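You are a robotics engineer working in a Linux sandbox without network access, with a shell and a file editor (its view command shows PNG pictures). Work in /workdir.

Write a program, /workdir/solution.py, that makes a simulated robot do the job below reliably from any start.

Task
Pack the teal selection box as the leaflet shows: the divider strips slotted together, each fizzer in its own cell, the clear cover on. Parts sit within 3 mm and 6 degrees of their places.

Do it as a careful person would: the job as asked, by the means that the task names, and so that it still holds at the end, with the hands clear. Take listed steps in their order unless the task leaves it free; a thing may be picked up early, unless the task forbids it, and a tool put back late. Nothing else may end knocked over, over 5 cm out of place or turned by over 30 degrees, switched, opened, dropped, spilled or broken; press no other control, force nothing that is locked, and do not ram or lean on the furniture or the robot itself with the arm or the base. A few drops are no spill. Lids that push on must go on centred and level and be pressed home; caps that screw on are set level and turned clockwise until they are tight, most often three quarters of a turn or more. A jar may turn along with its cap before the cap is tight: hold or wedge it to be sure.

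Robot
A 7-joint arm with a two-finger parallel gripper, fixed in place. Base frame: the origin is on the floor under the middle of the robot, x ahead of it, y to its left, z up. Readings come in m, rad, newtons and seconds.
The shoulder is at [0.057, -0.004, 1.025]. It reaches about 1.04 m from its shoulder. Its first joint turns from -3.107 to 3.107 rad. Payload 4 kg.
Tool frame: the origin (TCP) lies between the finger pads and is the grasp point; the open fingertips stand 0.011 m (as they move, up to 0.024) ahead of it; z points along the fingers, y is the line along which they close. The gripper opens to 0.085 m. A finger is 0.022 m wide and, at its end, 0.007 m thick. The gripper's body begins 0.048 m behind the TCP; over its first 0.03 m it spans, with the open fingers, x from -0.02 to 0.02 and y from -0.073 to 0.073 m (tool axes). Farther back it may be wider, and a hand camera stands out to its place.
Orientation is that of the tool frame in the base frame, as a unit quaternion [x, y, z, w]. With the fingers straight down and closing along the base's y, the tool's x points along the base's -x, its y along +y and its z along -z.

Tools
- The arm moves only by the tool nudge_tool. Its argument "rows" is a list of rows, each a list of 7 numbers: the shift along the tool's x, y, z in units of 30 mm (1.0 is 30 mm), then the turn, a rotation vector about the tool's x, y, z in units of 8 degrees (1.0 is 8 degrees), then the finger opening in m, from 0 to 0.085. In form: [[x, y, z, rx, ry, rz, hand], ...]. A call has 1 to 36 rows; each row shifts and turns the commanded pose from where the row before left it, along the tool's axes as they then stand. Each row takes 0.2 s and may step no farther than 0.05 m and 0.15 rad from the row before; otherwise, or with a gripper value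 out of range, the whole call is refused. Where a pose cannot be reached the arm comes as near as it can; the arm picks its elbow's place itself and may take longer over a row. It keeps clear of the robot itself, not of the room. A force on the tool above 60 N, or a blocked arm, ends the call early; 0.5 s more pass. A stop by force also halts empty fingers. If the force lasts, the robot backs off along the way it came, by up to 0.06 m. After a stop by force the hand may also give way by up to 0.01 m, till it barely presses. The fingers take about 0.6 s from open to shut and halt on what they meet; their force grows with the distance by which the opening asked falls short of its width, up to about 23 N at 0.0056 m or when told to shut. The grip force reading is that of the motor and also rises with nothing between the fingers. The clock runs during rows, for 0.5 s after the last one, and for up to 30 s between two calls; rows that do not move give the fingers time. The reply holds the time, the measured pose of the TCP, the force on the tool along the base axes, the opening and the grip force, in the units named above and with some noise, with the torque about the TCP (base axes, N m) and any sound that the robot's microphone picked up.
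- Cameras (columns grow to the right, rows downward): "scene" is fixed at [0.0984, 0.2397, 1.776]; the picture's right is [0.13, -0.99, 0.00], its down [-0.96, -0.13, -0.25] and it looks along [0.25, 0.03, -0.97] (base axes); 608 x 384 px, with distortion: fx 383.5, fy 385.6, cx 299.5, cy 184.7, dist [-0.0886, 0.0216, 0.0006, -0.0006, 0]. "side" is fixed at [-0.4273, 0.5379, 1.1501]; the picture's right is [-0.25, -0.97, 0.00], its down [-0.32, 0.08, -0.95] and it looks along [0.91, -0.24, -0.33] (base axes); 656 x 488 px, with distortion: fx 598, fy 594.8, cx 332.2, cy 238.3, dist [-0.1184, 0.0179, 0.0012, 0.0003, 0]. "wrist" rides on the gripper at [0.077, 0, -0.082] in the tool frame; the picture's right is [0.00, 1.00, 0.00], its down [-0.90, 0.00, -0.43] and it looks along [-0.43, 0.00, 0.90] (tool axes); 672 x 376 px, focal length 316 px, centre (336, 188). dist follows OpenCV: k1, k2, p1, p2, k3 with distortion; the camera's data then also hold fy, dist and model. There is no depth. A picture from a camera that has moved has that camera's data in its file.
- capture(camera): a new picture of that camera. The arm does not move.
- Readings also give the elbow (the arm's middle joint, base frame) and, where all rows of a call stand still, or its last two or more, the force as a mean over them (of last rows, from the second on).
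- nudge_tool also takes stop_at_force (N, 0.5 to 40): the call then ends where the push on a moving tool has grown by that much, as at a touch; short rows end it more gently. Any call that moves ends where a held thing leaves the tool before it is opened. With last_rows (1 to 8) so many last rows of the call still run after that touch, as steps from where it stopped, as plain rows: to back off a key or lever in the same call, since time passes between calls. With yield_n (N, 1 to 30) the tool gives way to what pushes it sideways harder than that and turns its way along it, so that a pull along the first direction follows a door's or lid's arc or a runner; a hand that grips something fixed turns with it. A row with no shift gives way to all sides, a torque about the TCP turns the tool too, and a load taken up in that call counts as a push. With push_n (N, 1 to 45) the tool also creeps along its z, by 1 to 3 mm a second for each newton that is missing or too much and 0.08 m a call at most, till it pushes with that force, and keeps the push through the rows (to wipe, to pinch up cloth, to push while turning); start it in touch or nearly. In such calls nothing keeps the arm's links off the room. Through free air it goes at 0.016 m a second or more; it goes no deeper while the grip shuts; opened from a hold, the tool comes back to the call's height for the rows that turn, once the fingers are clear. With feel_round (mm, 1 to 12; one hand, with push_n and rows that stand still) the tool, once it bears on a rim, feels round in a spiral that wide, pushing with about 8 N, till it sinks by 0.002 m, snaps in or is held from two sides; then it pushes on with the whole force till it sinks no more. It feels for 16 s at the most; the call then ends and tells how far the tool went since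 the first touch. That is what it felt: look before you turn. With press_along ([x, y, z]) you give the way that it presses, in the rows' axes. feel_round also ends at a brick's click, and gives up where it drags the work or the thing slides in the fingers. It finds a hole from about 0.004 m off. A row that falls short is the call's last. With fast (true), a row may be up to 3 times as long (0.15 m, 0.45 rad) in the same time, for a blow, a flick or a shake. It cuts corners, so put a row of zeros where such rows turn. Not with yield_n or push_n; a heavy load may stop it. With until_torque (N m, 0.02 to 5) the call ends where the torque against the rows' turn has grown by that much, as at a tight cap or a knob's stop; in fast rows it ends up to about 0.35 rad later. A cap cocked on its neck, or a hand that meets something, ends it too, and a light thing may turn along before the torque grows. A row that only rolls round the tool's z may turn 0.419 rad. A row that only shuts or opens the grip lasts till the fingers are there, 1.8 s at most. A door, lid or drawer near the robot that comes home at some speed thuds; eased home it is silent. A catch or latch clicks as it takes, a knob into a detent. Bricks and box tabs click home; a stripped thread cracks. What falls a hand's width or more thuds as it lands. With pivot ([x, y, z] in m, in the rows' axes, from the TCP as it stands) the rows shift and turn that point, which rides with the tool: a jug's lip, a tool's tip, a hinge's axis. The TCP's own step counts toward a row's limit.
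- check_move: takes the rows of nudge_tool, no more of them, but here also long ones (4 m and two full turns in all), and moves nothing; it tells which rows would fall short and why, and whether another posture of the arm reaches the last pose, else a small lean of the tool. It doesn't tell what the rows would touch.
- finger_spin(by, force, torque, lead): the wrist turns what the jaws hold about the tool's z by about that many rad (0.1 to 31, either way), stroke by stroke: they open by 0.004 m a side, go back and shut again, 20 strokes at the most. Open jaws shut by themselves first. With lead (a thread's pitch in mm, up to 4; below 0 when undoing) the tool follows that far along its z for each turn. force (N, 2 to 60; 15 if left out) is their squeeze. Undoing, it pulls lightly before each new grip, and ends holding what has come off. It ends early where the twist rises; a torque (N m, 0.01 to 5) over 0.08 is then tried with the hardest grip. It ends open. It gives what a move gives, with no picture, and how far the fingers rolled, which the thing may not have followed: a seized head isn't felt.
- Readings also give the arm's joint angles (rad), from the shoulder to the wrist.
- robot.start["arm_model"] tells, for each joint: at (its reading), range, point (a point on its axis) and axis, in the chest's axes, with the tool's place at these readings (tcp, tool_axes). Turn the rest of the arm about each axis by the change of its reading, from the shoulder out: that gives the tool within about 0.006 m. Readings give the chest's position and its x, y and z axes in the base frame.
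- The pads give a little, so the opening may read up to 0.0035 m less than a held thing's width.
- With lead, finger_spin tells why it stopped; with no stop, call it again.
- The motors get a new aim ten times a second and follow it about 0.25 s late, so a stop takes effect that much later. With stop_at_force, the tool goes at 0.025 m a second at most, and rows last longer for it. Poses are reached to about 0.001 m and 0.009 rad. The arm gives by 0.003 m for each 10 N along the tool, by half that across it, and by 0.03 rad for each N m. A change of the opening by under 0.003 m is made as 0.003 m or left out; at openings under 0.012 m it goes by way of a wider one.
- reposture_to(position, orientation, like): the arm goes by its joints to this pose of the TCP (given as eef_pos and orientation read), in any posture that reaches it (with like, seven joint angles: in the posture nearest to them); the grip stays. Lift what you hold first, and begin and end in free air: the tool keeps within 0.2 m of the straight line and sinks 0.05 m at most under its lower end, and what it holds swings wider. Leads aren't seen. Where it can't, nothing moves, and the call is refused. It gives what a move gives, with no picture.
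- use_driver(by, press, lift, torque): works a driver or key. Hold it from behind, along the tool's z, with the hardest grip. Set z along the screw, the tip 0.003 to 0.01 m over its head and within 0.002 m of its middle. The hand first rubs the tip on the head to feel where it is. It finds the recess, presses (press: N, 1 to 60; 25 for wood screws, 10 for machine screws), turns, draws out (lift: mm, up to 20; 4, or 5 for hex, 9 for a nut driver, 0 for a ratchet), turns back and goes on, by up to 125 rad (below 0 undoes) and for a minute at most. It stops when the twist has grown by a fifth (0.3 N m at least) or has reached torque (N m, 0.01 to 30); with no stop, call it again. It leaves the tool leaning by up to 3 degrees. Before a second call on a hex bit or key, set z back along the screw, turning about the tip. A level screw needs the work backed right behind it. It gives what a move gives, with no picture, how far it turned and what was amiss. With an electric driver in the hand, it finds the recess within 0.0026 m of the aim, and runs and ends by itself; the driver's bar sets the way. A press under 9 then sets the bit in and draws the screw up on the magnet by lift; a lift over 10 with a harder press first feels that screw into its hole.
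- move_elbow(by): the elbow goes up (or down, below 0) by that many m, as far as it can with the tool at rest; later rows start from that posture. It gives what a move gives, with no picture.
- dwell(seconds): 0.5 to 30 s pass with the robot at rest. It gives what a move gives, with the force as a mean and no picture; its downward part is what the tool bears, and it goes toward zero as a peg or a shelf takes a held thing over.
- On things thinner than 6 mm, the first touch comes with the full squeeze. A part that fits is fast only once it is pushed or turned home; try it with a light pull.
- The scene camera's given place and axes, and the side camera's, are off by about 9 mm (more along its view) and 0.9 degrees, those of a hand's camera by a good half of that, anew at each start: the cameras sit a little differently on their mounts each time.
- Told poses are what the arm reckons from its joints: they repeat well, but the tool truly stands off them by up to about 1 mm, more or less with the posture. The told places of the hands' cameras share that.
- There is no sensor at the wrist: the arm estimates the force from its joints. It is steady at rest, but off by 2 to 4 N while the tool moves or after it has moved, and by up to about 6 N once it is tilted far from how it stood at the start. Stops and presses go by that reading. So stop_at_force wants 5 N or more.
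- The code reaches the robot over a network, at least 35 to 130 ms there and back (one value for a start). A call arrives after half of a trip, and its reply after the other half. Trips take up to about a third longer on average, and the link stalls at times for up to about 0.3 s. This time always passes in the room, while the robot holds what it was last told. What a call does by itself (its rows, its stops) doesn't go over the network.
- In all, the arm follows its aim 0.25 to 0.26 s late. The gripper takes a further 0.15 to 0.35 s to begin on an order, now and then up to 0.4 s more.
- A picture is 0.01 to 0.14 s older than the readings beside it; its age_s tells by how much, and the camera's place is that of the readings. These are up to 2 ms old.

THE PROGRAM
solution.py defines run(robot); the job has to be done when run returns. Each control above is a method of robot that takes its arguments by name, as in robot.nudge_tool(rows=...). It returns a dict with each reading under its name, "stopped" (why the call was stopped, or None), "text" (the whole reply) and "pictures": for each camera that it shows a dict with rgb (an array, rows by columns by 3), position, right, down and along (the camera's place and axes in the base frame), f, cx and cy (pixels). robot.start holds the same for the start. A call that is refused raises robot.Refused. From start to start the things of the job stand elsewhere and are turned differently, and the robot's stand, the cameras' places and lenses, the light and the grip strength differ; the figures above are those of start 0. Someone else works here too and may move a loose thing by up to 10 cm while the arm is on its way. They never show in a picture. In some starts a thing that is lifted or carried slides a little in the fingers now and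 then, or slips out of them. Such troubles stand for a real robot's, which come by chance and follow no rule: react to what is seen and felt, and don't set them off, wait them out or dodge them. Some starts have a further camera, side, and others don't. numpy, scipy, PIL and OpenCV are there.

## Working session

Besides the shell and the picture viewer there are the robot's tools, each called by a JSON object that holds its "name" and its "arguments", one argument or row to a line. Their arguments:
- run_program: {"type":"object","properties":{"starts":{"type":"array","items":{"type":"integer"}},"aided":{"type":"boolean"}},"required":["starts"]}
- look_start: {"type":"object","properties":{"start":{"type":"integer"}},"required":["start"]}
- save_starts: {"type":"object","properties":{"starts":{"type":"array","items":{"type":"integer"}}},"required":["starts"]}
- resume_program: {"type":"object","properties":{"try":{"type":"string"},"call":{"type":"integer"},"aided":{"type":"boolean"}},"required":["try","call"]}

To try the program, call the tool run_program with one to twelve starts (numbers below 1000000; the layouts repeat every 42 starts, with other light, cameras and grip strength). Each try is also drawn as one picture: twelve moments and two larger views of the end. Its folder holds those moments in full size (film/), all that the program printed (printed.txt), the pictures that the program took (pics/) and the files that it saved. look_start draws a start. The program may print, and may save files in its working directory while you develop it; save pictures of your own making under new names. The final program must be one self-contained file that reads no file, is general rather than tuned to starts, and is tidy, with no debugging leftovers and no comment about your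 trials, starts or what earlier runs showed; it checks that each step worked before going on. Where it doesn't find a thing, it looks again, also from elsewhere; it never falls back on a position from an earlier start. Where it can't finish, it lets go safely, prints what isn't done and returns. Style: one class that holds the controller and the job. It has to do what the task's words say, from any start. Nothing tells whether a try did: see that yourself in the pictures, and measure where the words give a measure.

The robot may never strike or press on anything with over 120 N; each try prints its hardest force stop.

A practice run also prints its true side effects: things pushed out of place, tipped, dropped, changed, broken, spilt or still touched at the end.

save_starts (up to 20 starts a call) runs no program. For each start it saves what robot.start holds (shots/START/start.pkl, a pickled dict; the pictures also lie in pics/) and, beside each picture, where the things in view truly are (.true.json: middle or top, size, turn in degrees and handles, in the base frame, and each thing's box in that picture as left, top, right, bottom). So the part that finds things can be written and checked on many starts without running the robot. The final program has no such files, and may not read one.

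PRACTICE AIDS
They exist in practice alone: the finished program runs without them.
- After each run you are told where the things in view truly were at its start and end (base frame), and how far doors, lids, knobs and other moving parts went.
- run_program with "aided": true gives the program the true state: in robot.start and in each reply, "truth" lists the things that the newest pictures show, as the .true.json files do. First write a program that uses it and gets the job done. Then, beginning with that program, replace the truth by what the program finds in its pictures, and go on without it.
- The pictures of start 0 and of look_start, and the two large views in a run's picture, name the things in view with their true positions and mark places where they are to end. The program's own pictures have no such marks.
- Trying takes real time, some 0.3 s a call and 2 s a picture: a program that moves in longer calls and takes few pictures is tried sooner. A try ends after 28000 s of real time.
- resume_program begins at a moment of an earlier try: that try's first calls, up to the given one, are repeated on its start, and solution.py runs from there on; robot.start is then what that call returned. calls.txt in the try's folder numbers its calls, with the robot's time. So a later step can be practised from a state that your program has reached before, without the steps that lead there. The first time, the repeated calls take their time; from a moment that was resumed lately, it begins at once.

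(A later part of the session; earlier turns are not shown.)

{"name": "run_program", "arguments": {
  "starts": [1003,1019,1027,1028,1026,1004,1052,1068,1006],
  "aided": true
}}

```text
start 1003: the program ran to its end; ended at 130 s after 76 calls; force stops 0; side effects: none; picture: runs/023_start1003/film.png
truly, at the start (base frame, m): selection box middle [0.566, 0.41, 0.754], turned -45.0 degrees; long divider strip middle [0.689, 0.172, 0.758], turned -46.0 degrees; selection box cover middle [0.746, 0.227, 0.774], turned -46.0 degrees; short divider strip middle [0.63, 0.2, 0.758], turned -46.0 degrees; short divider strip middle [0.715, 0.112, 0.758], turned -46.0 degrees; short divider strip middle [0.656, 0.14, 0.758], turned -46.0 degrees; heart fizzer middle [0.358, 0.529, 0.763], turned -45.0 degrees; star fizzer middle [0.485, 0.542, 0.763], turned -22.0 degrees; egg fizzer middle [0.443, 0.646, 0.76], turned -69.0 degrees; round fizzer middle [0.373, 0.633, 0.763], turned -45.0 degrees; clover fizzer middle [0.418, 0.503, 0.763], turned -94.0 degrees; flower fizzer middle [0.286, 0.691, 0.76], turned 3.0 degrees; square fizzer middle [0.294, 0.557, 0.763], turned 23.0 degrees; hexagon fizzer middle [0.37, 0.436, 0.76], turned 147.0 degrees; strip and cover board middle [0.718, 0.2, 0.748], turned -46.0 degrees
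truly, at the end (base frame, m): selection box middle [0.565, 0.411, 0.754], turned -45.0 degrees; long divider strip middle [0.566, 0.411, 0.755], turned -45.0 degrees; selection box cover middle [0.746, 0.228, 0.774], turned -46.0 degrees; short divider strip middle [0.63, 0.2, 0.759], turned -46.0 degrees; short divider strip middle [0.715, 0.112, 0.759], turned -46.0 degrees; short divider strip middle [0.656, 0.14, 0.759], turned -46.0 degrees; heart fizzer middle [0.358, 0.529, 0.763], turned -45.0 degrees; star fizzer middle [0.485, 0.542, 0.763], turned -22.0 degrees; egg fizzer middle [0.443, 0.646, 0.76], turned -69.0 degrees; round fizzer middle [0.373, 0.633, 0.763], turned -45.0 degrees; clover fizzer middle [0.418, 0.503, 0.763], turned -94.0 degrees; flower fizzer middle [0.286, 0.691, 0.76], turned 3.0 degrees; square fizzer middle [0.294, 0.557, 0.763], turned 23.0 degrees; hexagon fizzer middle [0.37, 0.436, 0.76], turned 147.0 degrees; leaflet middle [0.719, 0.514, 0.873], turned -43.0 degrees; fizzer board middle [0.366, 0.581, 0.744], turned -45.0 degrees
seated 0
real 142 s, cpu 10 s, 24 pictures

start 1019: the program ran to its end; ended at 191 s after 106 calls; force stops 0; side effects: none; picture: runs/023_start1019/film.png
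truly, at the start (base frame, m): selection box middle [0.568, 0.323, 0.754], turned -50.0 degrees; long divider strip middle [0.711, 0.088, 0.758], turned -44.0 degrees; selection box cover middle [0.766, 0.145, 0.774], turned -44.0 degrees; short divider strip middle [0.651, 0.114, 0.758], turned -44.0 degrees; short divider strip middle [0.739, 0.029, 0.758], turned -44.0 degrees; short divider strip middle [0.679, 0.055, 0.758], turned -44.0 degrees; heart fizzer middle [0.417, 0.6, 0.76], turned 35.0 degrees; star fizzer middle [0.498, 0.479, 0.763], turned -121.0 degrees; egg fizzer middle [0.35, 0.385, 0.759], turned 87.0 degrees; round fizzer middle [0.331, 0.577, 0.763], turned 164.0 degrees; clover fizzer middle [0.418, 0.518, 0.763], turned -45.0 degrees; flower fizzer middle [0.403, 0.414, 0.763], turned -45.0 degrees; square fizzer middle [0.266, 0.56, 0.763], turned 25.0 degrees; hexagon fizzer middle [0.314, 0.503, 0.763], turned -45.0 degrees; strip and cover board middle [0.739, 0.117, 0.748], turned -44.0 degrees
truly, at the end (base frame, m): selection box middle [0.568, 0.323, 0.754], turned -50.0 degrees; long divider strip middle [0.568, 0.323, 0.755], turned 130.0 degrees; selection box cover middle [0.767, 0.146, 0.774], turned -44.0 degrees; short divider strip middle [0.651, 0.114, 0.759], turned -44.0 degrees; short divider strip middle [0.739, 0.029, 0.759], turned -44.0 degrees; short divider strip middle [0.679, 0.055, 0.759], turned -44.0 degrees; heart fizzer middle [0.417, 0.6, 0.76], turned 35.0 degrees; star fizzer middle [0.498, 0.479, 0.763], turned -121.0 degrees; egg fizzer middle [0.35, 0.385, 0.759], turned 87.0 degrees; round fizzer middle [0.331, 0.577, 0.763], turned 164.0 degrees; clover fizzer middle [0.418, 0.518, 0.763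], turned -45.0 degrees; flower fizzer middle [0.403, 0.414, 0.763], turned -45.0 degrees; square fizzer middle [0.266, 0.56, 0.763], turned 25.0 degrees; hexagon fizzer middle [0.314, 0.503, 0.763], turned -45.0 degrees; leaflet middle [0.701, 0.475, 0.873], turned -45.0 degrees; fizzer board middle [0.366, 0.511, 0.744], turned -45.0 degrees
truly, parts that move: mould lid turns from 0 (shut) to 172 (open) degrees: -0 at the start, -0 to -0 on the way, -0 at the end
seated 0
real 222 s, cpu 26 s, 35 pictures

start 1027: the program ran to its end; ended at 675 s after 348 calls; force stops 0; side effects: none; picture: runs/023_start1027/film.png
truly, at the start (base frame, m): selection box middle [0.437, 0.312, 0.754], turned -52.0 degrees; long divider strip middle [0.606, 0.047, 0.758], turned -44.0 degrees; selection box cover middle [0.661, 0.104, 0.774], turned -44.0 degrees; short divider strip middle [0.546, 0.073, 0.758], turned -44.0 degrees; short divider strip middle [0.634, -0.012, 0.758], turned -44.0 degrees; short divider strip middle [0.574, 0.014, 0.758], turned -44.0 degrees; heart fizzer middle [0.098, 0.493, 0.76], turned 43.0 degrees; star fizzer middle [0.334, 0.435, 0.763], turned 33.0 degrees; egg fizzer middle [0.21, 0.384, 0.759], turned 15.0 degrees; round fizzer middle [0.265, 0.575, 0.763], turned -124.0 degrees; clover fizzer middle [0.255, 0.507, 0.763], turned -146.0 degrees; flower fizzer middle [0.288, 0.394, 0.763], turned -42.0 degrees; square fizzer middle [0.155, 0.542, 0.763], turned 109.0 degrees; hexagon fizzer middle [0.195, 0.478, 0.763], turned -42.0 degrees; fizzer board middle [0.246, 0.488, 0.744], turned -42.0 degrees; kitchen scale tare button middle [0.267, 0.677, 0.759], slid to -0.0 (shut 0.0, open 0.002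)
truly, at the end (base frame, m): selection box middle [0.437, 0.312, 0.754], turned -52.0 degrees; long divider strip middle [0.533, 0.105, 0.757], turned -45.0 degrees; selection box cover middle [0.662, 0.105, 0.774], turned -44.0 degrees; short divider strip middle [0.546, 0.073, 0.759], turned -44.0 degrees; short divider strip middle [0.634, -0.012, 0.759], turned -44.0 degrees; short divider strip middle [0.574, 0.014, 0.759], turned -44.0 degrees; heart fizzer middle [0.098, 0.493, 0.76], turned 43.0 degrees; star fizzer middle [0.334, 0.435, 0.763], turned 33.0 degrees; egg fizzer middle [0.21, 0.384, 0.759], turned 15.0 degrees; round fizzer middle [0.265, 0.575, 0.763], turned -124.0 degrees; clover fizzer middle [0.255, 0.507, 0.763], turned -146.0 degrees; flower fizzer middle [0.288, 0.394, 0.763], turned -42.0 degrees; square fizzer middle [0.155, 0.542, 0.763], turned 109.0 degrees; hexagon fizzer middle [0.195, 0.478, 0.763], turned -42.0 degrees; strip and cover board middle [0.634, 0.076, 0.748], turned -44.0 degrees; leaflet middle [0.595, 0.438, 0.873], turned -45.0 degrees
truly, parts that move: kitchen scale tare button slides from 0 (shut) to 2 (open) mm: -0 at the start, -0 to -0 on the way, -0 at the end
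FAILED the arm could not carry the long strip
real 700 s, cpu 64 s, 83 pictures

start 1028: the program ran to its end; ended at 240 s after 142 calls; force stops 0; side effects: none; picture: runs/023_start1028/film.png
truly, at the start (base frame, m): selection box middle [0.486, 0.407, 0.754], turned -53.0 degrees; long divider strip middle [0.638, 0.183, 0.758], turned -45.0 degrees; selection box cover middle [0.694, 0.239, 0.774], turned -45.0 degrees; short divider strip middle [0.578, 0.21, 0.758], turned -45.0 degrees; short divider strip middle [0.665, 0.123, 0.758], turned -45.0 degrees; short divider strip middle [0.605, 0.15, 0.758], turned -45.0 degrees; heart fizzer middle [0.324, 0.693, 0.76], turned 42.0 degrees; star fizzer middle [0.229, 0.504, 0.76], turned 131.0 degrees; egg fizzer middle [0.134, 0.578, 0.754], turned 140.0 degrees; round fizzer middle [0.419, 0.562, 0.763], turned -128.0 degrees; clover fizzer middle [0.328, 0.579, 0.763], turned 165.0 degrees; flower fizzer middle [0.223, 0.596, 0.763], turned 134.0 degrees; square fizzer middle [0.278, 0.738, 0.76], turned -34.0 degrees; hexagon fizzer middle [0.231, 0.677, 0.763], turned 168.0 degrees; strip and cover board middle [0.666, 0.211, 0.748], turned -45.0 degrees
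truly, at the end (base frame, m): selection box middle [0.485, 0.407, 0.754], turned -53.0 degrees; long divider strip middle [0.485, 0.407, 0.755], turned -53.0 degrees; selection box cover middle [0.694, 0.239, 0.774], turned -45.0 degrees; short divider strip middle [0.503, 0.34, 0.778], turned 37.0 degrees; short divider strip middle [0.665, 0.123, 0.759], turned -45.0 degrees; short divider strip middle [0.605, 0.15, 0.759], turned -45.0 degrees; heart fizzer middle [0.324, 0.693, 0.76], turned 42.0 degrees; star fizzer middle [0.229, 0.504, 0.76], turned 131.0 degrees; egg fizzer middle [0.134, 0.578, 0.754], turned 140.0 degrees; round fizzer middle [0.419, 0.562, 0.763], turned -128.0 degrees; clover fizzer middle [0.328, 0.579, 0.763], turned 165.0 degrees; flower fizzer middle [0.223, 0.596, 0.763], turned 134.0 degrees; square fizzer middle [0.278, 0.738, 0.76], turned -34.0 degrees; hexagon fizzer middle [0.231, 0.677, 0.763], turned 168.0 degrees; leaflet middle [0.63, 0.546, 0.873], turned -45.0 degrees; strip and cover board middle [0.666, 0.211, 0.748], turned -45.0 degrees
truly, parts that move: mould lid turns from 0 (shut) to 172 (open) degrees: -0 at the start, -0 to -0 on the way, -0 at the end
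FAILED the middle strip is out of the fingers' reach
real 273 s, cpu 23 s, 46 pictures

start 1026: the program ran to its end; ended at 162 s after 94 calls; force stops 0; side effects: none; picture: runs/023_start1026/film.png
truly, at the start (base frame, m): selection box middle [0.51, 0.435, 0.754], turned -37.0 degrees; long divider strip middle [0.656, 0.218, 0.758], turned -46.0 degrees; selection box cover middle [0.713, 0.273, 0.774], turned -46.0 degrees; short divider strip middle [0.597, 0.246, 0.758], turned -46.0 degrees; short divider strip middle [0.682, 0.158, 0.758], turned -46.0 degrees; short divider strip middle [0.623, 0.186, 0.758], turned -46.0 degrees; heart fizzer middle [0.306, 0.57, 0.763], turned -45.0 degrees; star fizzer middle [0.412, 0.586, 0.763], turned -45.0 degrees; egg fizzer middle [0.184, 0.638, 0.763], turned -27.0 degrees; round fizzer middle [0.226, 0.684, 0.763], turned -66.0 degrees; clover fizzer middle [0.387, 0.651, 0.763], turned -9.0 degrees; flower fizzer middle [0.351, 0.526, 0.763], turned -45.0 degrees; square fizzer middle [0.301, 0.738, 0.763], turned 3.0 degrees; hexagon fizzer middle [0.262, 0.615, 0.763], turned -45.0 degrees; fizzer board middle [0.314, 0.622, 0.744], turned -45.0 degrees
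truly, at the end (base frame, m): selection box middle [0.51, 0.435, 0.754], turned -37.0 degrees; long divider strip middle [0.51, 0.435, 0.755], turned -37.0 degrees; selection box cover middle [0.713, 0.273, 0.774], turned -46.0 degrees; short divider strip middle [0.51, 0.435, 0.755], turned 53.0 degrees; short divider strip middle [0.682, 0.158, 0.759], turned -46.0 degrees; short divider strip middle [0.623, 0.186, 0.759], turned -46.0 degrees; heart fizzer middle [0.306, 0.57, 0.763], turned -45.0 degrees; star fizzer middle [0.412, 0.586, 0.763], turned -45.0 degrees; egg fizzer middle [0.184, 0.638, 0.763], turned -27.0 degrees; round fizzer middle [0.226, 0.684, 0.763], turned -66.0 degrees; clover fizzer middle [0.387, 0.651, 0.763], turned -9.0 degrees; flower fizzer middle [0.351, 0.526, 0.763], turned -45.0 degrees; square fizzer middle [0.301, 0.738, 0.763], turned 3.0 degrees; hexagon fizzer middle [0.262, 0.615, 0.763], turned -45.0 degrees; leaflet middle [0.666, 0.581, 0.873], turned -45.0 degrees; strip and cover board middle [0.685, 0.246, 0.748], turned -46.0 degrees
seated 1
real 190 s, cpu 10 s, 30 pictures

start 1004: the program ran to its end; ended at 285 s after 169 calls; force stops 0; side effects: none; picture: runs/023_start1004/film.png
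truly, at the start (base frame, m): selection box middle [0.538, 0.297, 0.754], turned -44.0 degrees; long divider strip middle [0.67, 0.059, 0.758], turned -43.0 degrees; selection box cover middle [0.724, 0.117, 0.774], turned -43.0 degrees; short divider strip middle [0.61, 0.083, 0.758], turned -43.0 degrees; short divider strip middle [0.7, 0.0, 0.758], turned -43.0 degrees; short divider strip middle [0.639, 0.025, 0.758], turned -43.0 degrees; heart fizzer middle [0.216, 0.49, 0.763], turned 108.0 degrees; star fizzer middle [0.45, 0.447, 0.763], turned -79.0 degrees; egg fizzer middle [0.252, 0.557, 0.763], turned 163.0 degrees; round fizzer middle [0.35, 0.598, 0.76], turned -30.0 degrees; clover fizzer middle [0.383, 0.483, 0.763], turned -45.0 degrees; flower fizzer middle [0.32, 0.526, 0.763], turned -168.0 degrees; square fizzer middle [0.295, 0.634, 0.759], turned 25.0 degrees; hexagon fizzer middle [0.311, 0.361, 0.761], turned 179.0 degrees; fizzer board middle [0.331, 0.475, 0.744], turned -45.0 degrees
truly, at the end (base frame, m): selection box middle [0.537, 0.296, 0.754], turned -45.0 degrees; long divider strip middle [0.538, 0.296, 0.755], turned -45.0 degrees; selection box cover middle [0.726, 0.118, 0.774], turned -43.0 degrees; short divider strip middle [0.537, 0.296, 0.755], turned 45.0 degrees; short divider strip middle [0.501, 0.333, 0.755], turned 45.0 degrees; short divider strip middle [0.639, 0.025, 0.759], turned -43.0 degrees; heart fizzer middle [0.216, 0.49, 0.763], turned 108.0 degrees; star fizzer middle [0.45, 0.447, 0.763], turned -79.0 degrees; egg fizzer middle [0.252, 0.557, 0.763], turned 163.0 degrees; round fizzer middle [0.35, 0.598, 0.76], turned -30.0 degrees; clover fizzer middle [0.383, 0.483, 0.763], turned -45.0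 degrees; flower fizzer middle [0.32, 0.526, 0.763], turned -168.0 degrees; square fizzer middle [0.295, 0.634, 0.759], turned 25.0 degrees; hexagon fizzer middle [0.311, 0.361, 0.761], turned 179.0 degrees; leaflet middle [0.666, 0.44, 0.873], turned -45.0 degrees; strip and cover board middle [0.698, 0.088, 0.748], turned -43.0 degrees
truly, parts that move: mould lid turns from 0 (shut) to 172 (open) degrees: -0 at the start, -0 to -0 on the way, -0 at the end
seated 2
real 344 s, cpu 17 s, 50 pictures

start 1052: the program ran to its end; ended at 402 s after 225 calls; force stops 0; side effects: none; picture: runs/023_start1052/film.png
truly, at the start (base frame, m): selection box middle [0.447, 0.421, 0.754], turned -43.0 degrees; long divider strip middle [0.602, 0.21, 0.758], turned -42.0 degrees; selection box cover middle [0.655, 0.269, 0.774], turned -42.0 degrees; short divider strip middle [0.541, 0.234, 0.758], turned -42.0 degrees; short divider strip middle [0.631, 0.152, 0.758], turned -42.0 degrees; short divider strip middle [0.571, 0.176, 0.758], turned -42.0 degrees; heart fizzer middle [0.241, 0.757, 0.761], turned 32.0 degrees; star fizzer middle [0.358, 0.585, 0.763], turned -42.0 degrees; egg fizzer middle [0.16, 0.647, 0.763], turned -42.0 degrees; round fizzer middle [0.309, 0.671, 0.763], turned 55.0 degrees; clover fizzer middle [0.262, 0.477, 0.76], turned 157.0 degrees; flower fizzer middle [0.301, 0.521, 0.763], turned -42.0 degrees; square fizzer middle [0.2, 0.692, 0.763], turned -46.0 degrees; hexagon fizzer middle [0.183, 0.576, 0.763], turned -156.0 degrees; fizzer board middle [0.259, 0.615, 0.744], turned -42.0 degrees
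truly, at the end (base frame, m): selection box middle [0.447, 0.421, 0.754], turned -42.0 degrees; long divider strip middle [0.447, 0.421, 0.755], turned -42.0 degrees; selection box cover middle [0.655, 0.269, 0.774], turned -42.0 degrees; short divider strip middle [0.447, 0.421, 0.755], turned 48.0 degrees; short divider strip middle [0.409, 0.456, 0.755], turned 48.0 degrees; short divider strip middle [0.486, 0.386, 0.755], turned -132.0 degrees; heart fizzer middle [0.241, 0.757, 0.761], turned 32.0 degrees; star fizzer middle [0.358, 0.585, 0.763], turned -42.0 degrees; egg fizzer middle [0.16, 0.647, 0.763], turned -42.0 degrees; round fizzer middle [0.309, 0.671, 0.763], turned 55.0 degrees; clover fizzer middle [0.262, 0.477, 0.76], turned 157.0 degrees; flower fizzer middle [0.301, 0.521, 0.763], turned -42.0 degrees; square fizzer middle [0.2, 0.692, 0.763], turned -46.0 degrees; hexagon fizzer middle [0.183, 0.576, 0.763], turned -156.0 degrees; strip and cover board middle [0.628, 0.24, 0.748], turned -42.0 degrees; leaflet middle [0.595, 0.581, 0.873], turned -45.0 degrees
truly, parts that move: mould lid turns from 0 (shut) to 172 (open) degrees: -0 at the start, -0 to -0 on the way, -0 at the end
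seated 3
real 499 s, cpu 25 s, 69 pictures

start 1068: the program ran to its end; ended at 355 s after 212 calls; force stops 0; side effects: none; picture: runs/023_start1068/film.png
truly, at the start (base frame, m): selection box middle [0.51, 0.435, 0.754], turned -37.0 degrees; long divider strip middle [0.656, 0.218, 0.758], turned -46.0 degrees; selection box cover middle [0.713, 0.273, 0.774], turned -46.0 degrees; short divider strip middle [0.597, 0.246, 0.758], turned -46.0 degrees; short divider strip middle [0.682, 0.158, 0.758], turned -46.0 degrees; short divider strip middle [0.623, 0.186, 0.758], turned -46.0 degrees; heart fizzer middle [0.306, 0.57, 0.763], turned -45.0 degrees; star fizzer middle [0.412, 0.586, 0.763], turned -45.0 degrees; egg fizzer middle [0.184, 0.638, 0.763], turned -27.0 degrees; round fizzer middle [0.226, 0.684, 0.763], turned -66.0 degrees; clover fizzer middle [0.387, 0.651, 0.763], turned -9.0 degrees; flower fizzer middle [0.351, 0.526, 0.763], turned -45.0 degrees; square fizzer middle [0.301, 0.738, 0.763], turned 3.0 degrees; hexagon fizzer middle [0.262, 0.615, 0.763], turned -45.0 degrees
truly, at the end (base frame, m): selection box middle [0.51, 0.434, 0.754], turned -38.0 degrees; long divider strip middle [0.509, 0.434, 0.755], turned -38.0 degrees; selection box cover middle [0.713, 0.273, 0.774], turned -46.0 degrees; short divider strip middle [0.509, 0.434, 0.755], turned 52.0 degrees; short divider strip middle [0.468, 0.466, 0.755], turned 52.0 degrees; short divider strip middle [0.55, 0.402, 0.755], turned 52.0 degrees; heart fizzer middle [0.306, 0.57, 0.763], turned -45.0 degrees; star fizzer middle [0.412, 0.586, 0.763], turned -45.0 degrees; egg fizzer middle [0.184, 0.638, 0.763], turned -27.0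 degrees; round fizzer middle [0.226, 0.684, 0.763], turned -66.0 degrees; clover fizzer middle [0.387, 0.651, 0.763], turned -9.0 degrees; flower fizzer middle [0.351, 0.526, 0.763], turned -45.0 degrees; square fizzer middle [0.301, 0.738, 0.763], turned 3.0 degrees; hexagon fizzer middle [0.262, 0.615, 0.763], turned -45.0 degrees; strip and cover board middle [0.685, 0.246, 0.748], turned -46.0 degrees; leaflet middle [0.666, 0.581, 0.873], turned -45.0 degrees
seated 3
real 414 s, cpu 21 s, 63 pictures

start 1006: the program ran to its end; ended at 425 s after 243 calls; force stops 0; side effects: none; picture: runs/023_start1006/film.png
truly, at the start (base frame, m): selection box middle [0.589, 0.35, 0.754], turned -34.0 degrees; long divider strip middle [0.751, 0.116, 0.758], turned -47.0 degrees; selection box cover middle [0.809, 0.169, 0.774], turned -47.0 degrees; short divider strip middle [0.693, 0.145, 0.758], turned -47.0 degrees; short divider strip middle [0.775, 0.055, 0.758], turned -47.0 degrees; short divider strip middle [0.717, 0.085, 0.758], turned -47.0 degrees; heart fizzer middle [0.39, 0.504, 0.763], turned -42.0 degrees; star fizzer middle [0.495, 0.526, 0.763], turned -42.0 degrees; egg fizzer middle [0.282, 0.562, 0.763], turned 23.0 degrees; round fizzer middle [0.316, 0.495, 0.76], turned -155.0 degrees; clover fizzer middle [0.355, 0.702, 0.762], turned 125.0 degrees; flower fizzer middle [0.441, 0.445, 0.763], turned 168.0 degrees; square fizzer middle [0.335, 0.626, 0.763], turned -10.0 degrees; hexagon fizzer middle [0.386, 0.583, 0.763], turned -57.0 degrees; strip and cover board middle [0.78, 0.143, 0.748], turned -47.0 degrees
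truly, at the end (base frame, m): selection box middle [0.589, 0.35, 0.754], turned -34.0 degrees; long divider strip middle [0.589, 0.35, 0.755], turned -34.0 degrees; selection box cover middle [0.814, 0.17, 0.774], turned -47.0 degrees; short divider strip middle [0.589, 0.35, 0.755], turned 56.0 degrees; short divider strip middle [0.546, 0.379, 0.755], turned 56.0 degrees; short divider strip middle [0.717, 0.084, 0.759], turned -47.0 degrees; heart fizzer middle [0.39, 0.504, 0.763], turned -42.0 degrees; star fizzer middle [0.495, 0.526, 0.763], turned -42.0 degrees; egg fizzer middle [0.282, 0.562, 0.763], turned 23.0 degrees; round fizzer middle [0.316, 0.495, 0.76], turned -155.0 degrees; clover fizzer middle [0.355, 0.702, 0.762], turned 125.0 degrees; flower fizzer middle [0.441, 0.445, 0.763], turned 168.0 degrees; square fizzer middle [0.335, 0.626, 0.763], turned -10.0 degrees; hexagon fizzer middle [0.386, 0.583, 0.763], turned -57.0 degrees; leaflet middle [0.736, 0.511, 0.873], turned -45.0 degrees; strip and cover board middle [0.78, 0.143, 0.748], turned -47.0 degrees
seated 2
real 483 s, cpu 29 s, 71 pictures
```

```bash
cd /workdir/runs; for s in 1027 1028; do echo == $s; sed -n '/EMULATED/,$p' 023_start$s/notes.txt | grep -v ' box \| slots ' | cut -c1-210; done
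```

```text
== 1027
36/13 EMULATED 0 5
36/13 short <138.2 9.3 -0.1 | -0.15 -0.34 -3.65> [0.56 0.68 0.37 1.60 -0.30 0.92 -0.94]
37/13 LOST long strip <535.1 171.5 847.7 | -163.80 74.08 0.36>
37/13 misplacement long strip <513.5 196.1 836.3 | 0.00 0.36 -48.85> <138.4 -11.0 70.3 | -0.15 0.32 3.65> | true-est [92.60 -149.20 -67.30] yaw 4.9 tilt 0/0.4
39/14 strip spot 0.90 <535.5 104.1 752.0 | 0.00 0.00 136.00>
50/18 loose strip long strip <541.4 113.5 757.5 | 41.55 100.76 101.52> 0.93 | true-est [-0.60 -0.70 -0.40] yaw -0.4 tilt 90/89.7
50/18 strip grasp 1.99 1.67 <41.2 18.6 -10.9 | -0.00 -127.65 126.91>
55/19 strip long strip <541.2 113.8 757.5 | 41.49 100.80 101.56> 0.76 <0.3 -0.0 0.1 | 0.00 0.07 0.00> | true-est [-0.50 -0.90 -0.40] yaw -0.5 tilt 90/89.7
56/19 short <8.9 1.4 -22.0 | -0.20 0.06 -2.43> [0.95 1.63 2.04 1.76 1.61 -2.05 -3.06]
57/20 strip long strip <541.7 113.5 757.5 | 41.50 100.80 101.55> 0.80 <-0.5 0.0 0.2 | -0.00 -0.01 -0.00> | true-est [-1.00 -0.70 -0.40] yaw -0.5 tilt 90/89.7
58/20 short <5.6 2.9 -21.0 | 0.40 -0.31 -2.07> [0.97 1.59 1.97 1.79 1.64 -1.97 -3.06]
59/20 short <4.4 3.8 -33.1 | 0.29 -0.26 -2.07> [0.98 1.60 1.97 1.80 1.62 -1.97 -3.06]
59/20 at grasp <4.4 3.8 -33.1 | 0.29 -0.26 -2.07>
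59/20 missed 0.0304 0.0220
61/20 misplacement long strip <541.7 113.5 757.5 | 41.50 100.80 101.55> <-221.7 39.7 -8.5 | 89.52 6.04 6.44> | true-est [-1.00 -0.70 -0.40] yaw -0.5 tilt 90/89.7
64/21 strip spot 0.93 <535.7 105.5 752.0 | 0.00 0.00 136.00>
80/25 loose strip long strip <541.2 113.8 757.6 | 41.45 100.71 101.40> 0.96 | true-est [-0.50 -0.90 -0.60] yaw -0.4 tilt 90/89.6
80/25 strip grasp 2.72 2.39 <51.5 18.6 -10.9 | 0.00 -127.68 126.88>
85/26 strip long strip <541.3 113.6 757.6 | 41.34 100.79 101.49> 0.79 <-0.2 0.0 -0.1 | 0.00 0.13 0.00> | true-est [-0.50 -0.70 -0.60] yaw -0.5 tilt 90/89.6
86/26 short <14.6 0.6 -36.5 | -0.26 0.07 -2.21> [0.96 1.59 2.04 1.76 1.65 -2.04 -3.07]
87/27 strip long strip <541.2 114.0 757.6 | 41.33 100.81 101.51> 0.83 <0.4 -0.0 0.3 | 0.00 0.02 0.00> | true-est [-0.50 -1.20 -0.60] yaw -0.5 tilt 90/89.6
88/27 short <12.0 0.7 -38.9 | -0.30 -0.03 -2.65> [0.96 1.60 2.05 1.77 1.64 -2.05 -3.06]
89/27 short <10.8 0.7 -55.3 | -0.30 -0.03 -2.65> [0.97 1.61 2.04 1.77 1.64 -2.04 -3.06]
89/27 at grasp <10.8 0.7 -55.3 | -0.30 -0.03 -2.65>
89/27 missed 0.0300 0.0220
91/27 misplacement long strip <541.2 114.0 757.6 | 41.33 100.81 101.51> <-220.8 39.6 -8.4 | 89.49 6.16 6.35> | true-est [-0.50 -1.20 -0.60] yaw -0.5 tilt 90/89.6
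94/28 strip spot 0.93 <535.2 106.0 752.0 | 0.00 0.00 136.00>
110/32 loose strip long strip <541.1 113.9 757.5 | 41.60 101.25 101.01> 0.93 | true-est [-0.40 -1.10 -0.50] yaw -0.4 tilt 90/90.2
110/32 strip grasp 3.44 3.11 <61.8 18.7 -11.1 | -0.00 -127.10 127.45>
114/32 short <0.1 -0.9 -0.7 | 0.13 0.37 -3.14> [0.99 1.54 2.02 1.76 1.69 -2.00 -3.06]
115/33 strip long strip <540.9 113.5 757.5 | 41.54 101.29 101.06> 0.84 <-0.1 -0.0 -0.5 | 0.00 0.07 -0.00> | true-est [-0.20 -0.60 -0.50] yaw -0.5 tilt 90/90.2
116/33 short <15.2 0.8 -37.7 | -0.30 -0.07 -2.60> [0.98 1.59 2.05 1.77 1.66 -2.05 -3.06]
117/34 strip long strip <541.3 114.1 757.5 | 41.51 101.32 101.08> 0.82 <0.1 0.0 0.7 | 0.00 0.04 -0.00> | true-est [-0.60 -1.20 -0.50] yaw -0.5 tilt 90/90.2
118/34 short <13.0 1.9 -40.3 | -0.30 -0.07 -2.67> [0.99 1.60 2.05 1.78 1.66 -2.05 -3.06]
119/34 short <10.6 1.6 -56.4 | -0.30 -0.07 -2.67> [1.00 1.60 2.04 1.79 1.65 -2.04 -3.06]
119/34 at grasp <10.6 1.6 -56.4 | -0.30 -0.07 -2.67>
119/34 missed 0.0304 0.0220
121/34 misplacement long strip <541.3 114.1 757.5 | 41.51 101.32 101.08> <-220.9 39.4 -8.5 | 90.00 6.22 6.29> | true-est [-0.60 -1.20 -0.50] yaw -0.5 tilt 90/90.2
124/35 strip spot 0.93 <535.3 106.1 752.0 | 0.00 0.00 136.00>
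141/39 loose strip long strip <541.2 113.8 757.6 | 41.39 100.69 101.39> 0.94 | true-est [-0.40 -0.90 -0.50] yaw -0.4 tilt 90/89.6
141/39 strip grasp 4.19 3.85 <72.1 18.6 -10.9 | -0.00 127.70 -126.86>
144/39 short <0.7 0.5 -1.1 | -0.11 0.09 -3.06> [1.00 1.57 2.06 1.78 1.68 -2.04 -3.06]
145/40 strip long strip <541.5 114.0 757.6 | 41.30 100.76 101.47> 0.82 <-0.0 -0.0 0.4 | 0.00 0.11 0.00> | true-est [-0.70 -1.20 -0.50] yaw -0.5 tilt 90/89.6
146/40 short <16.9 0.8 -40.5 | -0.11 0.09 -2.95> [1.01 1.58 2.05 1.79 1.68 -2.04 -3.06]
147/41 strip long strip <541.0 114.2 757.6 | 41.25 100.81 101.52> 0.83 <0.5 0.0 -0.2 | 0.00 0.08 0.00> | true-est [-0.30 -1.30 -0.50] yaw -0.5 tilt 90/89.6
148/41 short <15.0 1.1 -43.9 | -0.17 -0.38 -2.98> [1.00 1.59 2.05 1.79 1.67 -2.05 -3.06]
149/41 short <10.2 2.9 -54.6 | -0.07 -0.42 -2.87> [1.02 1.60 2.04 1.81 1.66 -2.04 -3.06]
149/41 at grasp <10.2 2.9 -54.6 | -0.07 -0.42 -2.87>
149/41 missed 0.0295 0.0220
151/41 misplacement long strip <541.0 114.2 757.6 | 41.25 100.81 101.52> <-220.8 40.0 -8.4 | 89.47 6.20 6.32> | true-est [-0.30 -1.30 -0.50] yaw -0.5 tilt 90/89.6
154/42 strip spot 0.92 <535.0 106.2 752.0 | 0.00 0.00 136.00>
172/46 loose strip long strip <541.1 113.8 757.5 | 41.26 100.36 101.62> 0.94 | true-est [-0.30 -0.90 -0.30] yaw -0.3 tilt 90/89.3
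172/46 strip grasp 4.96 4.62 <82.4 18.5 -10.8 | 0.00 -128.06 126.50>
175/46 short <2.0 0.5 -0.8 | -0.11 0.08 -3.44> [1.02 1.57 2.05 1.79 1.69 -2.04 -3.06]
176/47 strip long strip <541.1 114.1 757.5 | 41.17 100.43 101.69> 0.83 <0.2 -0.0 0.2 | 0.00 0.11 0.00> | true-est [-0.40 -1.20 -0.30] yaw -0.5 tilt 90/89.3
177/47 short <18.4 0.3 -41.3 | -0.00 0.04 -3.33> [1.02 1.58 2.06 1.80 1.68 -2.05 -3.06]
178/48 strip long strip <541.3 113.9 757.5 | 41.15 100.45 101.72> 0.84 <-0.3 0.0 -0.0 | 0.00 0.03 0.00> | true-est [-0.60 -1.00 -0.30] yaw -0.5 tilt 90/89.3
179/48 short <16.0 1.9 -43.6 | -0.00 0.04 -3.30> [1.03 1.59 2.05 1.81 1.68 -2.04 -3.06]
180/48 short <14.1 2.1 -59.7 | -0.11 -0.54 -3.30> [1.03 1.59 2.04 1.82 1.67 -2.04 -3.06]
180/48 at grasp <14.1 2.1 -59.7 | -0.11 -0.54 -3.30>
180/48 missed 0.0295 0.0220
182/48 misplacement long strip <541.3 113.9 757.5 | 41.15 100.45 101.72> <-221.1 39.4 -8.5 | 89.14 6.15 6.29> | true-est [-0.60 -1.00 -0.30] yaw -0.5 tilt 90/89.3
185/49 strip spot 0.94 <535.3 105.9 752.0 | 0.00 0.00 136.00>
202/53 loose strip long strip <541.1 113.8 757.1 | 41.47 100.83 101.36> 0.92 | true-est [-0.40 -1.00 -0.00] yaw -0.4 tilt 90/89.7
202/53 strip grasp 5.00 1.68 <41.2 18.6 -10.9 | 0.00 127.57 -126.99>
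207/54 strip long strip <541.2 113.9 757.1 | 41.38 100.90 101.44> 0.77 <0.0 -0.0 0.1 | 0.00 0.11 0.00> | true-est [-0.50 -1.10 -0.00] yaw -0.5 tilt 90/89.7
208/54 short <6.9 2.9 -15.4 | 0.17 -0.09 -1.94> [0.97 1.61 2.00 1.78 1.62 -2.00 -3.06]
209/55 strip long strip <541.2 113.9 757.1 | 41.37 100.92 101.45> 0.81 <-0.1 0.0 -0.0 | 0.00 0.02 0.00> | true-est [-0.50 -1.00 -0.00] yaw -0.5 tilt 90/89.7
210/55 short <5.7 3.0 -18.7 | 0.17 -0.09 -1.92> [0.95 1.65 2.04 1.79 1.59 -2.05 -3.06]
211/55 short <3.5 3.4 -33.6 | 0.19 -0.34 -2.39> [0.99 1.58 1.94 1.80 1.64 -1.94 -3.06]
211/55 at grasp <3.5 3.4 -33.6 | 0.19 -0.34 -2.39>
211/55 missed 0.0300 0.0220
213/55 misplacement long strip <541.2 113.9 757.1 | 41.37 100.92 101.45> <-221.4 39.6 -8.9 | 89.59 6.18 6.37> | true-est [-0.50 -1.00 -0.00] yaw -0.5 tilt 90/89.7
216/56 strip spot 0.94 <535.2 105.9 752.0 | 0.00 0.00 136.00>
232/60 loose strip long strip <541.3 113.6 757.7 | 41.48 100.75 101.36> 0.95 | true-est [-0.60 -0.80 -0.70] yaw -0.3 tilt 90/89.7
232/60 strip grasp 5.71 2.39 <51.5 18.6 -10.9 | -0.00 127.62 -126.94>
237/61 strip long strip <541.5 113.2 757.7 | 41.40 100.82 101.42> 0.79 <-0.5 0.0 -0.2 | 0.00 0.10 0.00> | true-est [-0.80 -0.30 -0.70] yaw -0.4 tilt 90/89.7
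238/61 short <14.7 0.4 -36.0 | -0.11 0.14 -2.25> [0.96 1.59 2.04 1.76 1.65 -2.04 -3.06]
239/62 strip long strip <541.3 113.8 757.7 | 41.35 100.86 101.47> 0.81 <0.6 -0.0 0.3 | 0.00 0.07 0.00> | true-est [-0.60 -0.90 -0.70] yaw -0.5 tilt 90/89.7
240/62 short <12.1 0.9 -38.5 | -0.07 -0.38 -2.65> [0.96 1.60 2.05 1.77 1.64 -2.05 -3.06]
241/62 short <10.2 0.8 -54.4 | -0.07 -0.38 -2.65> [0.97 1.61 2.04 1.77 1.64 -2.05 -3.06]
241/62 at grasp <10.2 0.8 -54.4 | -0.07 -0.38 -2.65>
241/62 missed 0.0300 0.0220
243/62 misplacement long strip <541.3 113.8 757.7 | 41.35 100.86 101.47> <-221.1 39.7 -8.3 | 89.54 6.16 6.34> | true-est [-0.60 -0.90 -0.70] yaw -0.5 tilt 90/89.7
246/63 strip spot 0.93 <535.3 105.8 752.0 | 0.00 0.00 136.00>
262/67 loose strip long strip <541.2 113.7 757.3 | 41.76 101.29 101.05> 0.92 | true-est [-0.50 -0.80 -0.30] yaw -0.4 tilt 90/90.2
262/67 strip grasp 6.43 3.10 <61.8 18.6 -11.1 | 0.00 -127.04 127.51>
267/68 strip long strip <541.3 113.8 757.3 | 41.67 101.36 101.12> 0.82 <0.1 0.0 0.2 | 0.00 0.11 -0.00> | true-est [-0.60 -1.00 -0.30] yaw -0.5 tilt 90/90.2
268/68 short <16.5 2.2 -37.4 | 0.10 0.14 -2.21> [0.98 1.58 2.05 1.78 1.66 -2.04 -3.06]
269/69 strip long strip <541.3 113.7 757.3 | 41.65 101.38 101.14> 0.83 <-0.1 0.0 -0.1 | 0.00 0.03 -0.00> | true-est [-0.60 -0.80 -0.30] yaw -0.5 tilt 90/90.2
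270/69 short <13.3 2.3 -39.3 | -0.09 -0.03 -2.18> [0.98 1.60 2.05 1.79 1.65 -2.05 -3.06]
271/69 short <11.0 2.2 -55.5 | -0.22 -0.34 -2.54> [0.99 1.60 2.04 1.79 1.65 -2.05 -3.06]
271/69 at grasp <11.0 2.2 -55.5 | -0.22 -0.34 -2.54>
271/69 missed 0.0300 0.0220
273/69 misplacement long strip <541.3 113.7 757.3 | 41.65 101.38 101.14> <-221.5 39.7 -8.7 | 90.07 6.14 6.41> | true-est [-0.60 -0.80 -0.30] yaw -0.5 tilt 90/90.2
276/70 strip spot 0.93 <535.3 105.7 752.0 | 0.00 0.00 136.00>
292/74 loose strip long strip <541.1 113.8 757.6 | 41.61 101.11 101.12> 0.93 | true-est [-0.40 -1.00 -0.60] yaw -0.4 tilt 90/90.0
292/74 strip grasp 7.18 3.84 <72.1 18.7 -11.0 | 0.00 -127.24 127.32>
296/74 short <0.5 -0.9 -0.2 | 0.15 0.17 -3.67> [1.01 1.54 2.01 1.78 1.70 -1.99 -3.05]
297/75 strip long strip <541.2 113.5 757.6 | 41.52 101.19 101.20> 0.83 <-0.3 0.0 -0.1 | 0.00 0.11 -0.00> | true-est [-0.50 -0.70 -0.60] yaw -0.5 tilt 90/90.0
298/75 short <15.8 0.7 -37.9 | -0.15 0.04 -3.15> [1.00 1.59 2.05 1.79 1.67 -2.05 -3.06]
299/76 strip long strip <541.3 113.4 757.6 | 41.54 101.17 101.18> 0.86 <-0.1 0.0 -0.1 | -0.00 -0.02 0.00> | true-est [-0.60 -0.60 -0.60] yaw -0.5 tilt 90/90.0
300/76 short <13.5 0.8 -40.6 | -0.15 0.04 -3.17> [1.01 1.59 2.05 1.80 1.67 -2.04 -3.06]
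301/76 short <11.0 0.9 -56.8 | -0.15 0.04 -3.17> [1.02 1.60 2.04 1.81 1.66 -2.04 -3.06]
301/76 at grasp <11.0 0.9 -56.8 | -0.15 0.04 -3.17>
301/76 missed 0.0304 0.0220
303/76 misplacement long strip <541.3 113.4 757.6 | 41.54 101.17 101.18> <-221.8 40.0 -8.4 | 89.88 6.17 6.33> | true-est [-0.60 -0.60 -0.60] yaw -0.5 tilt 90/90.0
306/77 strip spot 0.93 <535.3 105.4 752.0 | 0.00 0.00 136.00>
324/81 loose strip long strip <541.0 113.9 757.3 | 41.30 100.72 101.36> 0.95 | true-est [-0.30 -1.10 -0.20] yaw -0.4 tilt 90/89.6
324/81 strip grasp 7.18 6.56 <41.2 18.6 -10.9 | 90.37 -0.00 0.00>
327/82 strip long strip <541.4 113.7 757.3 | 41.26 100.75 101.39> 0.79 <-0.4 -0.0 0.1 | -0.00 0.05 0.00> | true-est [-0.60 -0.80 -0.20] yaw -0.4 tilt 90/89.6
329/83 strip long strip <541.4 113.4 757.3 | 41.21 100.79 101.43> 0.75 <-0.2 0.0 -0.2 | -0.00 0.06 0.00> | true-est [-0.70 -0.60 -0.20] yaw -0.5 tilt 90/89.6
331/83 at grasp <-0.7 0.1 -0.1 | -0.21 0.11 -0.09>
332/83 gripped long strip <541.7 113.6 757.5 | 41.09 100.76 101.40> 0.0220 0.0220 27.90 <-40.5 11.0 18.6 | -90.16 -0.16 -0.02> | true-est [-1.00 -0.80 -0.40] yaw -0.5 tilt 90/89.6
336/83 short <8.0 -0.4 0.1 | 0.40 0.05 -17.13> [1.15 1.59 2.07 1.87 1.70 -2.05 -3.06]
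338/83 short <18.5 -19.5 -0.1 | 0.26 -0.23 -59.20> [1.15 1.59 2.07 1.87 1.71 -2.05 -3.06]
340/83 short <18.8 -16.7 0.2 | 0.29 -0.21 -55.99> [1.15 1.59 2.07 1.88 1.71 -2.05 -3.06]
345/83 STOP stopped in row 8: the force on the tool changed by as much as was asked; the commanded pose now lies on the row's line, as far along as the tool got
345/83 short <0.3 0.0 -5.4 | -0.02 -0.36 0.10> [0.55 0.75 0.40 1.81 2.70 -0.67 -0.68]
== 1028
58/19 EMULATED 1 6
58/19 short <-12.3 89.0 0.8 | -0.12 -0.01 37.45> [0.58 0.76 -0.0540 1.39 0.0490 0.99 -0.66]
59/19 LOST middle strip <514.1 316.1 847.1 | 179.77 -1.26 0.36>
59/19 misplacement middle strip <532.4 315.8 835.6 | -0.02 -0.14 -0.47> <-16.7 -100.1 69.6 | -0.06 -0.13 -37.45> | true-est [45.50 -106.80 -65.60] yaw -44.5 tilt 0/0.1
61/20 strip spot 0.94 <542.4 245.8 752.0 | 0.00 0.00 162.00>
71/24 loose strip middle strip <544.7 257.7 752.9 | 5.82 126.14 99.37> 0.92 | true-est [-0.40 0.50 -1.10] yaw -0.6 tilt 97/101.6
71/24 strip grasp 3.39 1.32 <-31.2 16.1 -14.4 | 0.00 113.47 -139.73>
75/25 strip middle strip <544.7 257.7 752.9 | 5.98 126.07 99.29> 0.89 <-0.0 0.0 0.0 | 0.03 -0.15 0.03> | true-est [-0.40 0.50 -1.10] yaw -0.4 tilt 97/101.6
77/26 strip middle strip <544.8 257.5 752.9 | 5.92 126.10 99.32> 0.92 <-0.1 -0.1 -0.2 | -0.01 0.05 -0.01> | true-est [-0.40 0.70 -1.10] yaw -0.5 tilt 97/101.6
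79/26 at grasp <-0.2 0.2 0.3 | -0.13 0.05 -0.16>
80/26 gripped middle strip <544.7 257.3 753.0 | 5.92 126.10 99.32> 0.0221 0.0221 41.50 <-31.0 -10.8 18.3 | -0.09 113.53 -139.48> | true-est [-0.40 1.00 -1.20] yaw -0.5 tilt 97/101.6
83/26 STOP stopped in row 5: the force on the tool changed by as much as was asked; the commanded pose now lies on the row's line, as far along as the tool got
83/26 short <0.4 -1.6 -8.0 | 0.31 0.20 0.12> [0.54 0.92 0.0020 1.27 -0.25 0.98 0.25]
85/26 misplacement middle strip <495.5 349.6 776.7 | 35.36 -105.85 -106.53> <26.1 50.9 10.7 | 89.69 0.01 -0.26> | true-est [39.00 -92.80 -22.60] yaw -52.8 tilt 97/89.7
87/27 strip spot 0.85 <499.5 529.6 775.0 | 0.00 0.00 134.00>
95/31 loose strip middle strip <497.0 543.5 746.2 | -22.55 -55.90 125.23> 0.45 | true-est [-1.70 -206.30 29.20] yaw 83.9 tilt 90/47.9
95/31 strip spot 0.83 <501.5 343.6 775.0 | 0.00 0.00 40.00>
97/31 short <-21.1 -53.7 -14.2 | -15.75 -7.38 65.77> [0.45 1.44 -1.86 0.98 1.59 2.05 3.06]
108/35 loose strip middle strip <494.5 350.6 770.7 | -82.45 -27.42 32.69> 0.95 | true-est [-0.30 0.90 -1.80] yaw 0.1 tilt 90/85.4
108/35 strip grasp 0.21 0 <-0.0 -22.1 0.1 | -135.00 0.00 0.00>
110/36 strip middle strip <494.2 350.4 770.7 | -82.42 -27.54 32.82> 0.91 <-0.3 0.0 -0.0 | -0.01 -0.16 0.01> | true-est [-0.10 1.10 -1.80] yaw -0.0 tilt 90/85.4
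112/37 strip middle strip <494.3 350.6 770.7 | -82.44 -27.44 32.71> 0.83 <0.2 -0.0 0.0 | 0.00 0.14 -0.01> | true-est [-0.20 1.00 -1.80] yaw 0.1 tilt 90/85.4
114/37 at grasp <-0.0 0.7 0.5 | 0.02 0.12 0.01>
115/37 gripped middle strip <500.0 344.8 787.4 | -39.56 -11.95 38.04> 0.0033 0.0030 36.60 <0.0 -0.0 8.8 | 179.98 -0.02 0.19> | true-est [-3.20 4.00 -11.00] yaw -0.0 tilt 90/40.5
119/37 STOP stopped in row 4: the force on the tool changed by as much as was asked; the commanded pose now lies on the row's line, as far along as the tool got
119/37 short <0.1 -0.1 -12.7 | -0.09 -0.26 -0.11> [0.66 0.82 0.0050 1.40 -0.0020 0.92 -0.0090]
121/37 misplacement middle strip <502.2 340.5 801.7 | -0.18 0.22 37.10> <-26.4 -61.9 35.7 | -0.09 0.26 0.11> | true-est [-1.10 2.50 -22.70] yaw 1.9 tilt 90/0.3
123/38 strip spot 0.84 <508.2 520.5 775.0 | 0.00 0.00 134.00>
131/42 loose strip middle strip <507.7 533.0 746.5 | -20.80 -51.48 126.68> 0.44 | true-est [-10.00 -198.50 39.40] yaw 82.0 tilt 2/44.1
131/42 strip spot 0.80 <662.2 370.5 775.0 | 0.00 0.00 136.00>
141/46 loose strip middle strip <674.9 365.8 747.3 | -26.75 -64.57 121.86> 0.60 | true-est [-178.40 -32.20 36.90] yaw 82.0 tilt 2/55.8
141/46 strip grasp 55.17 2.82 <15.6 -13.7 -1.7 | -124.16 -0.00 -0.00>
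```

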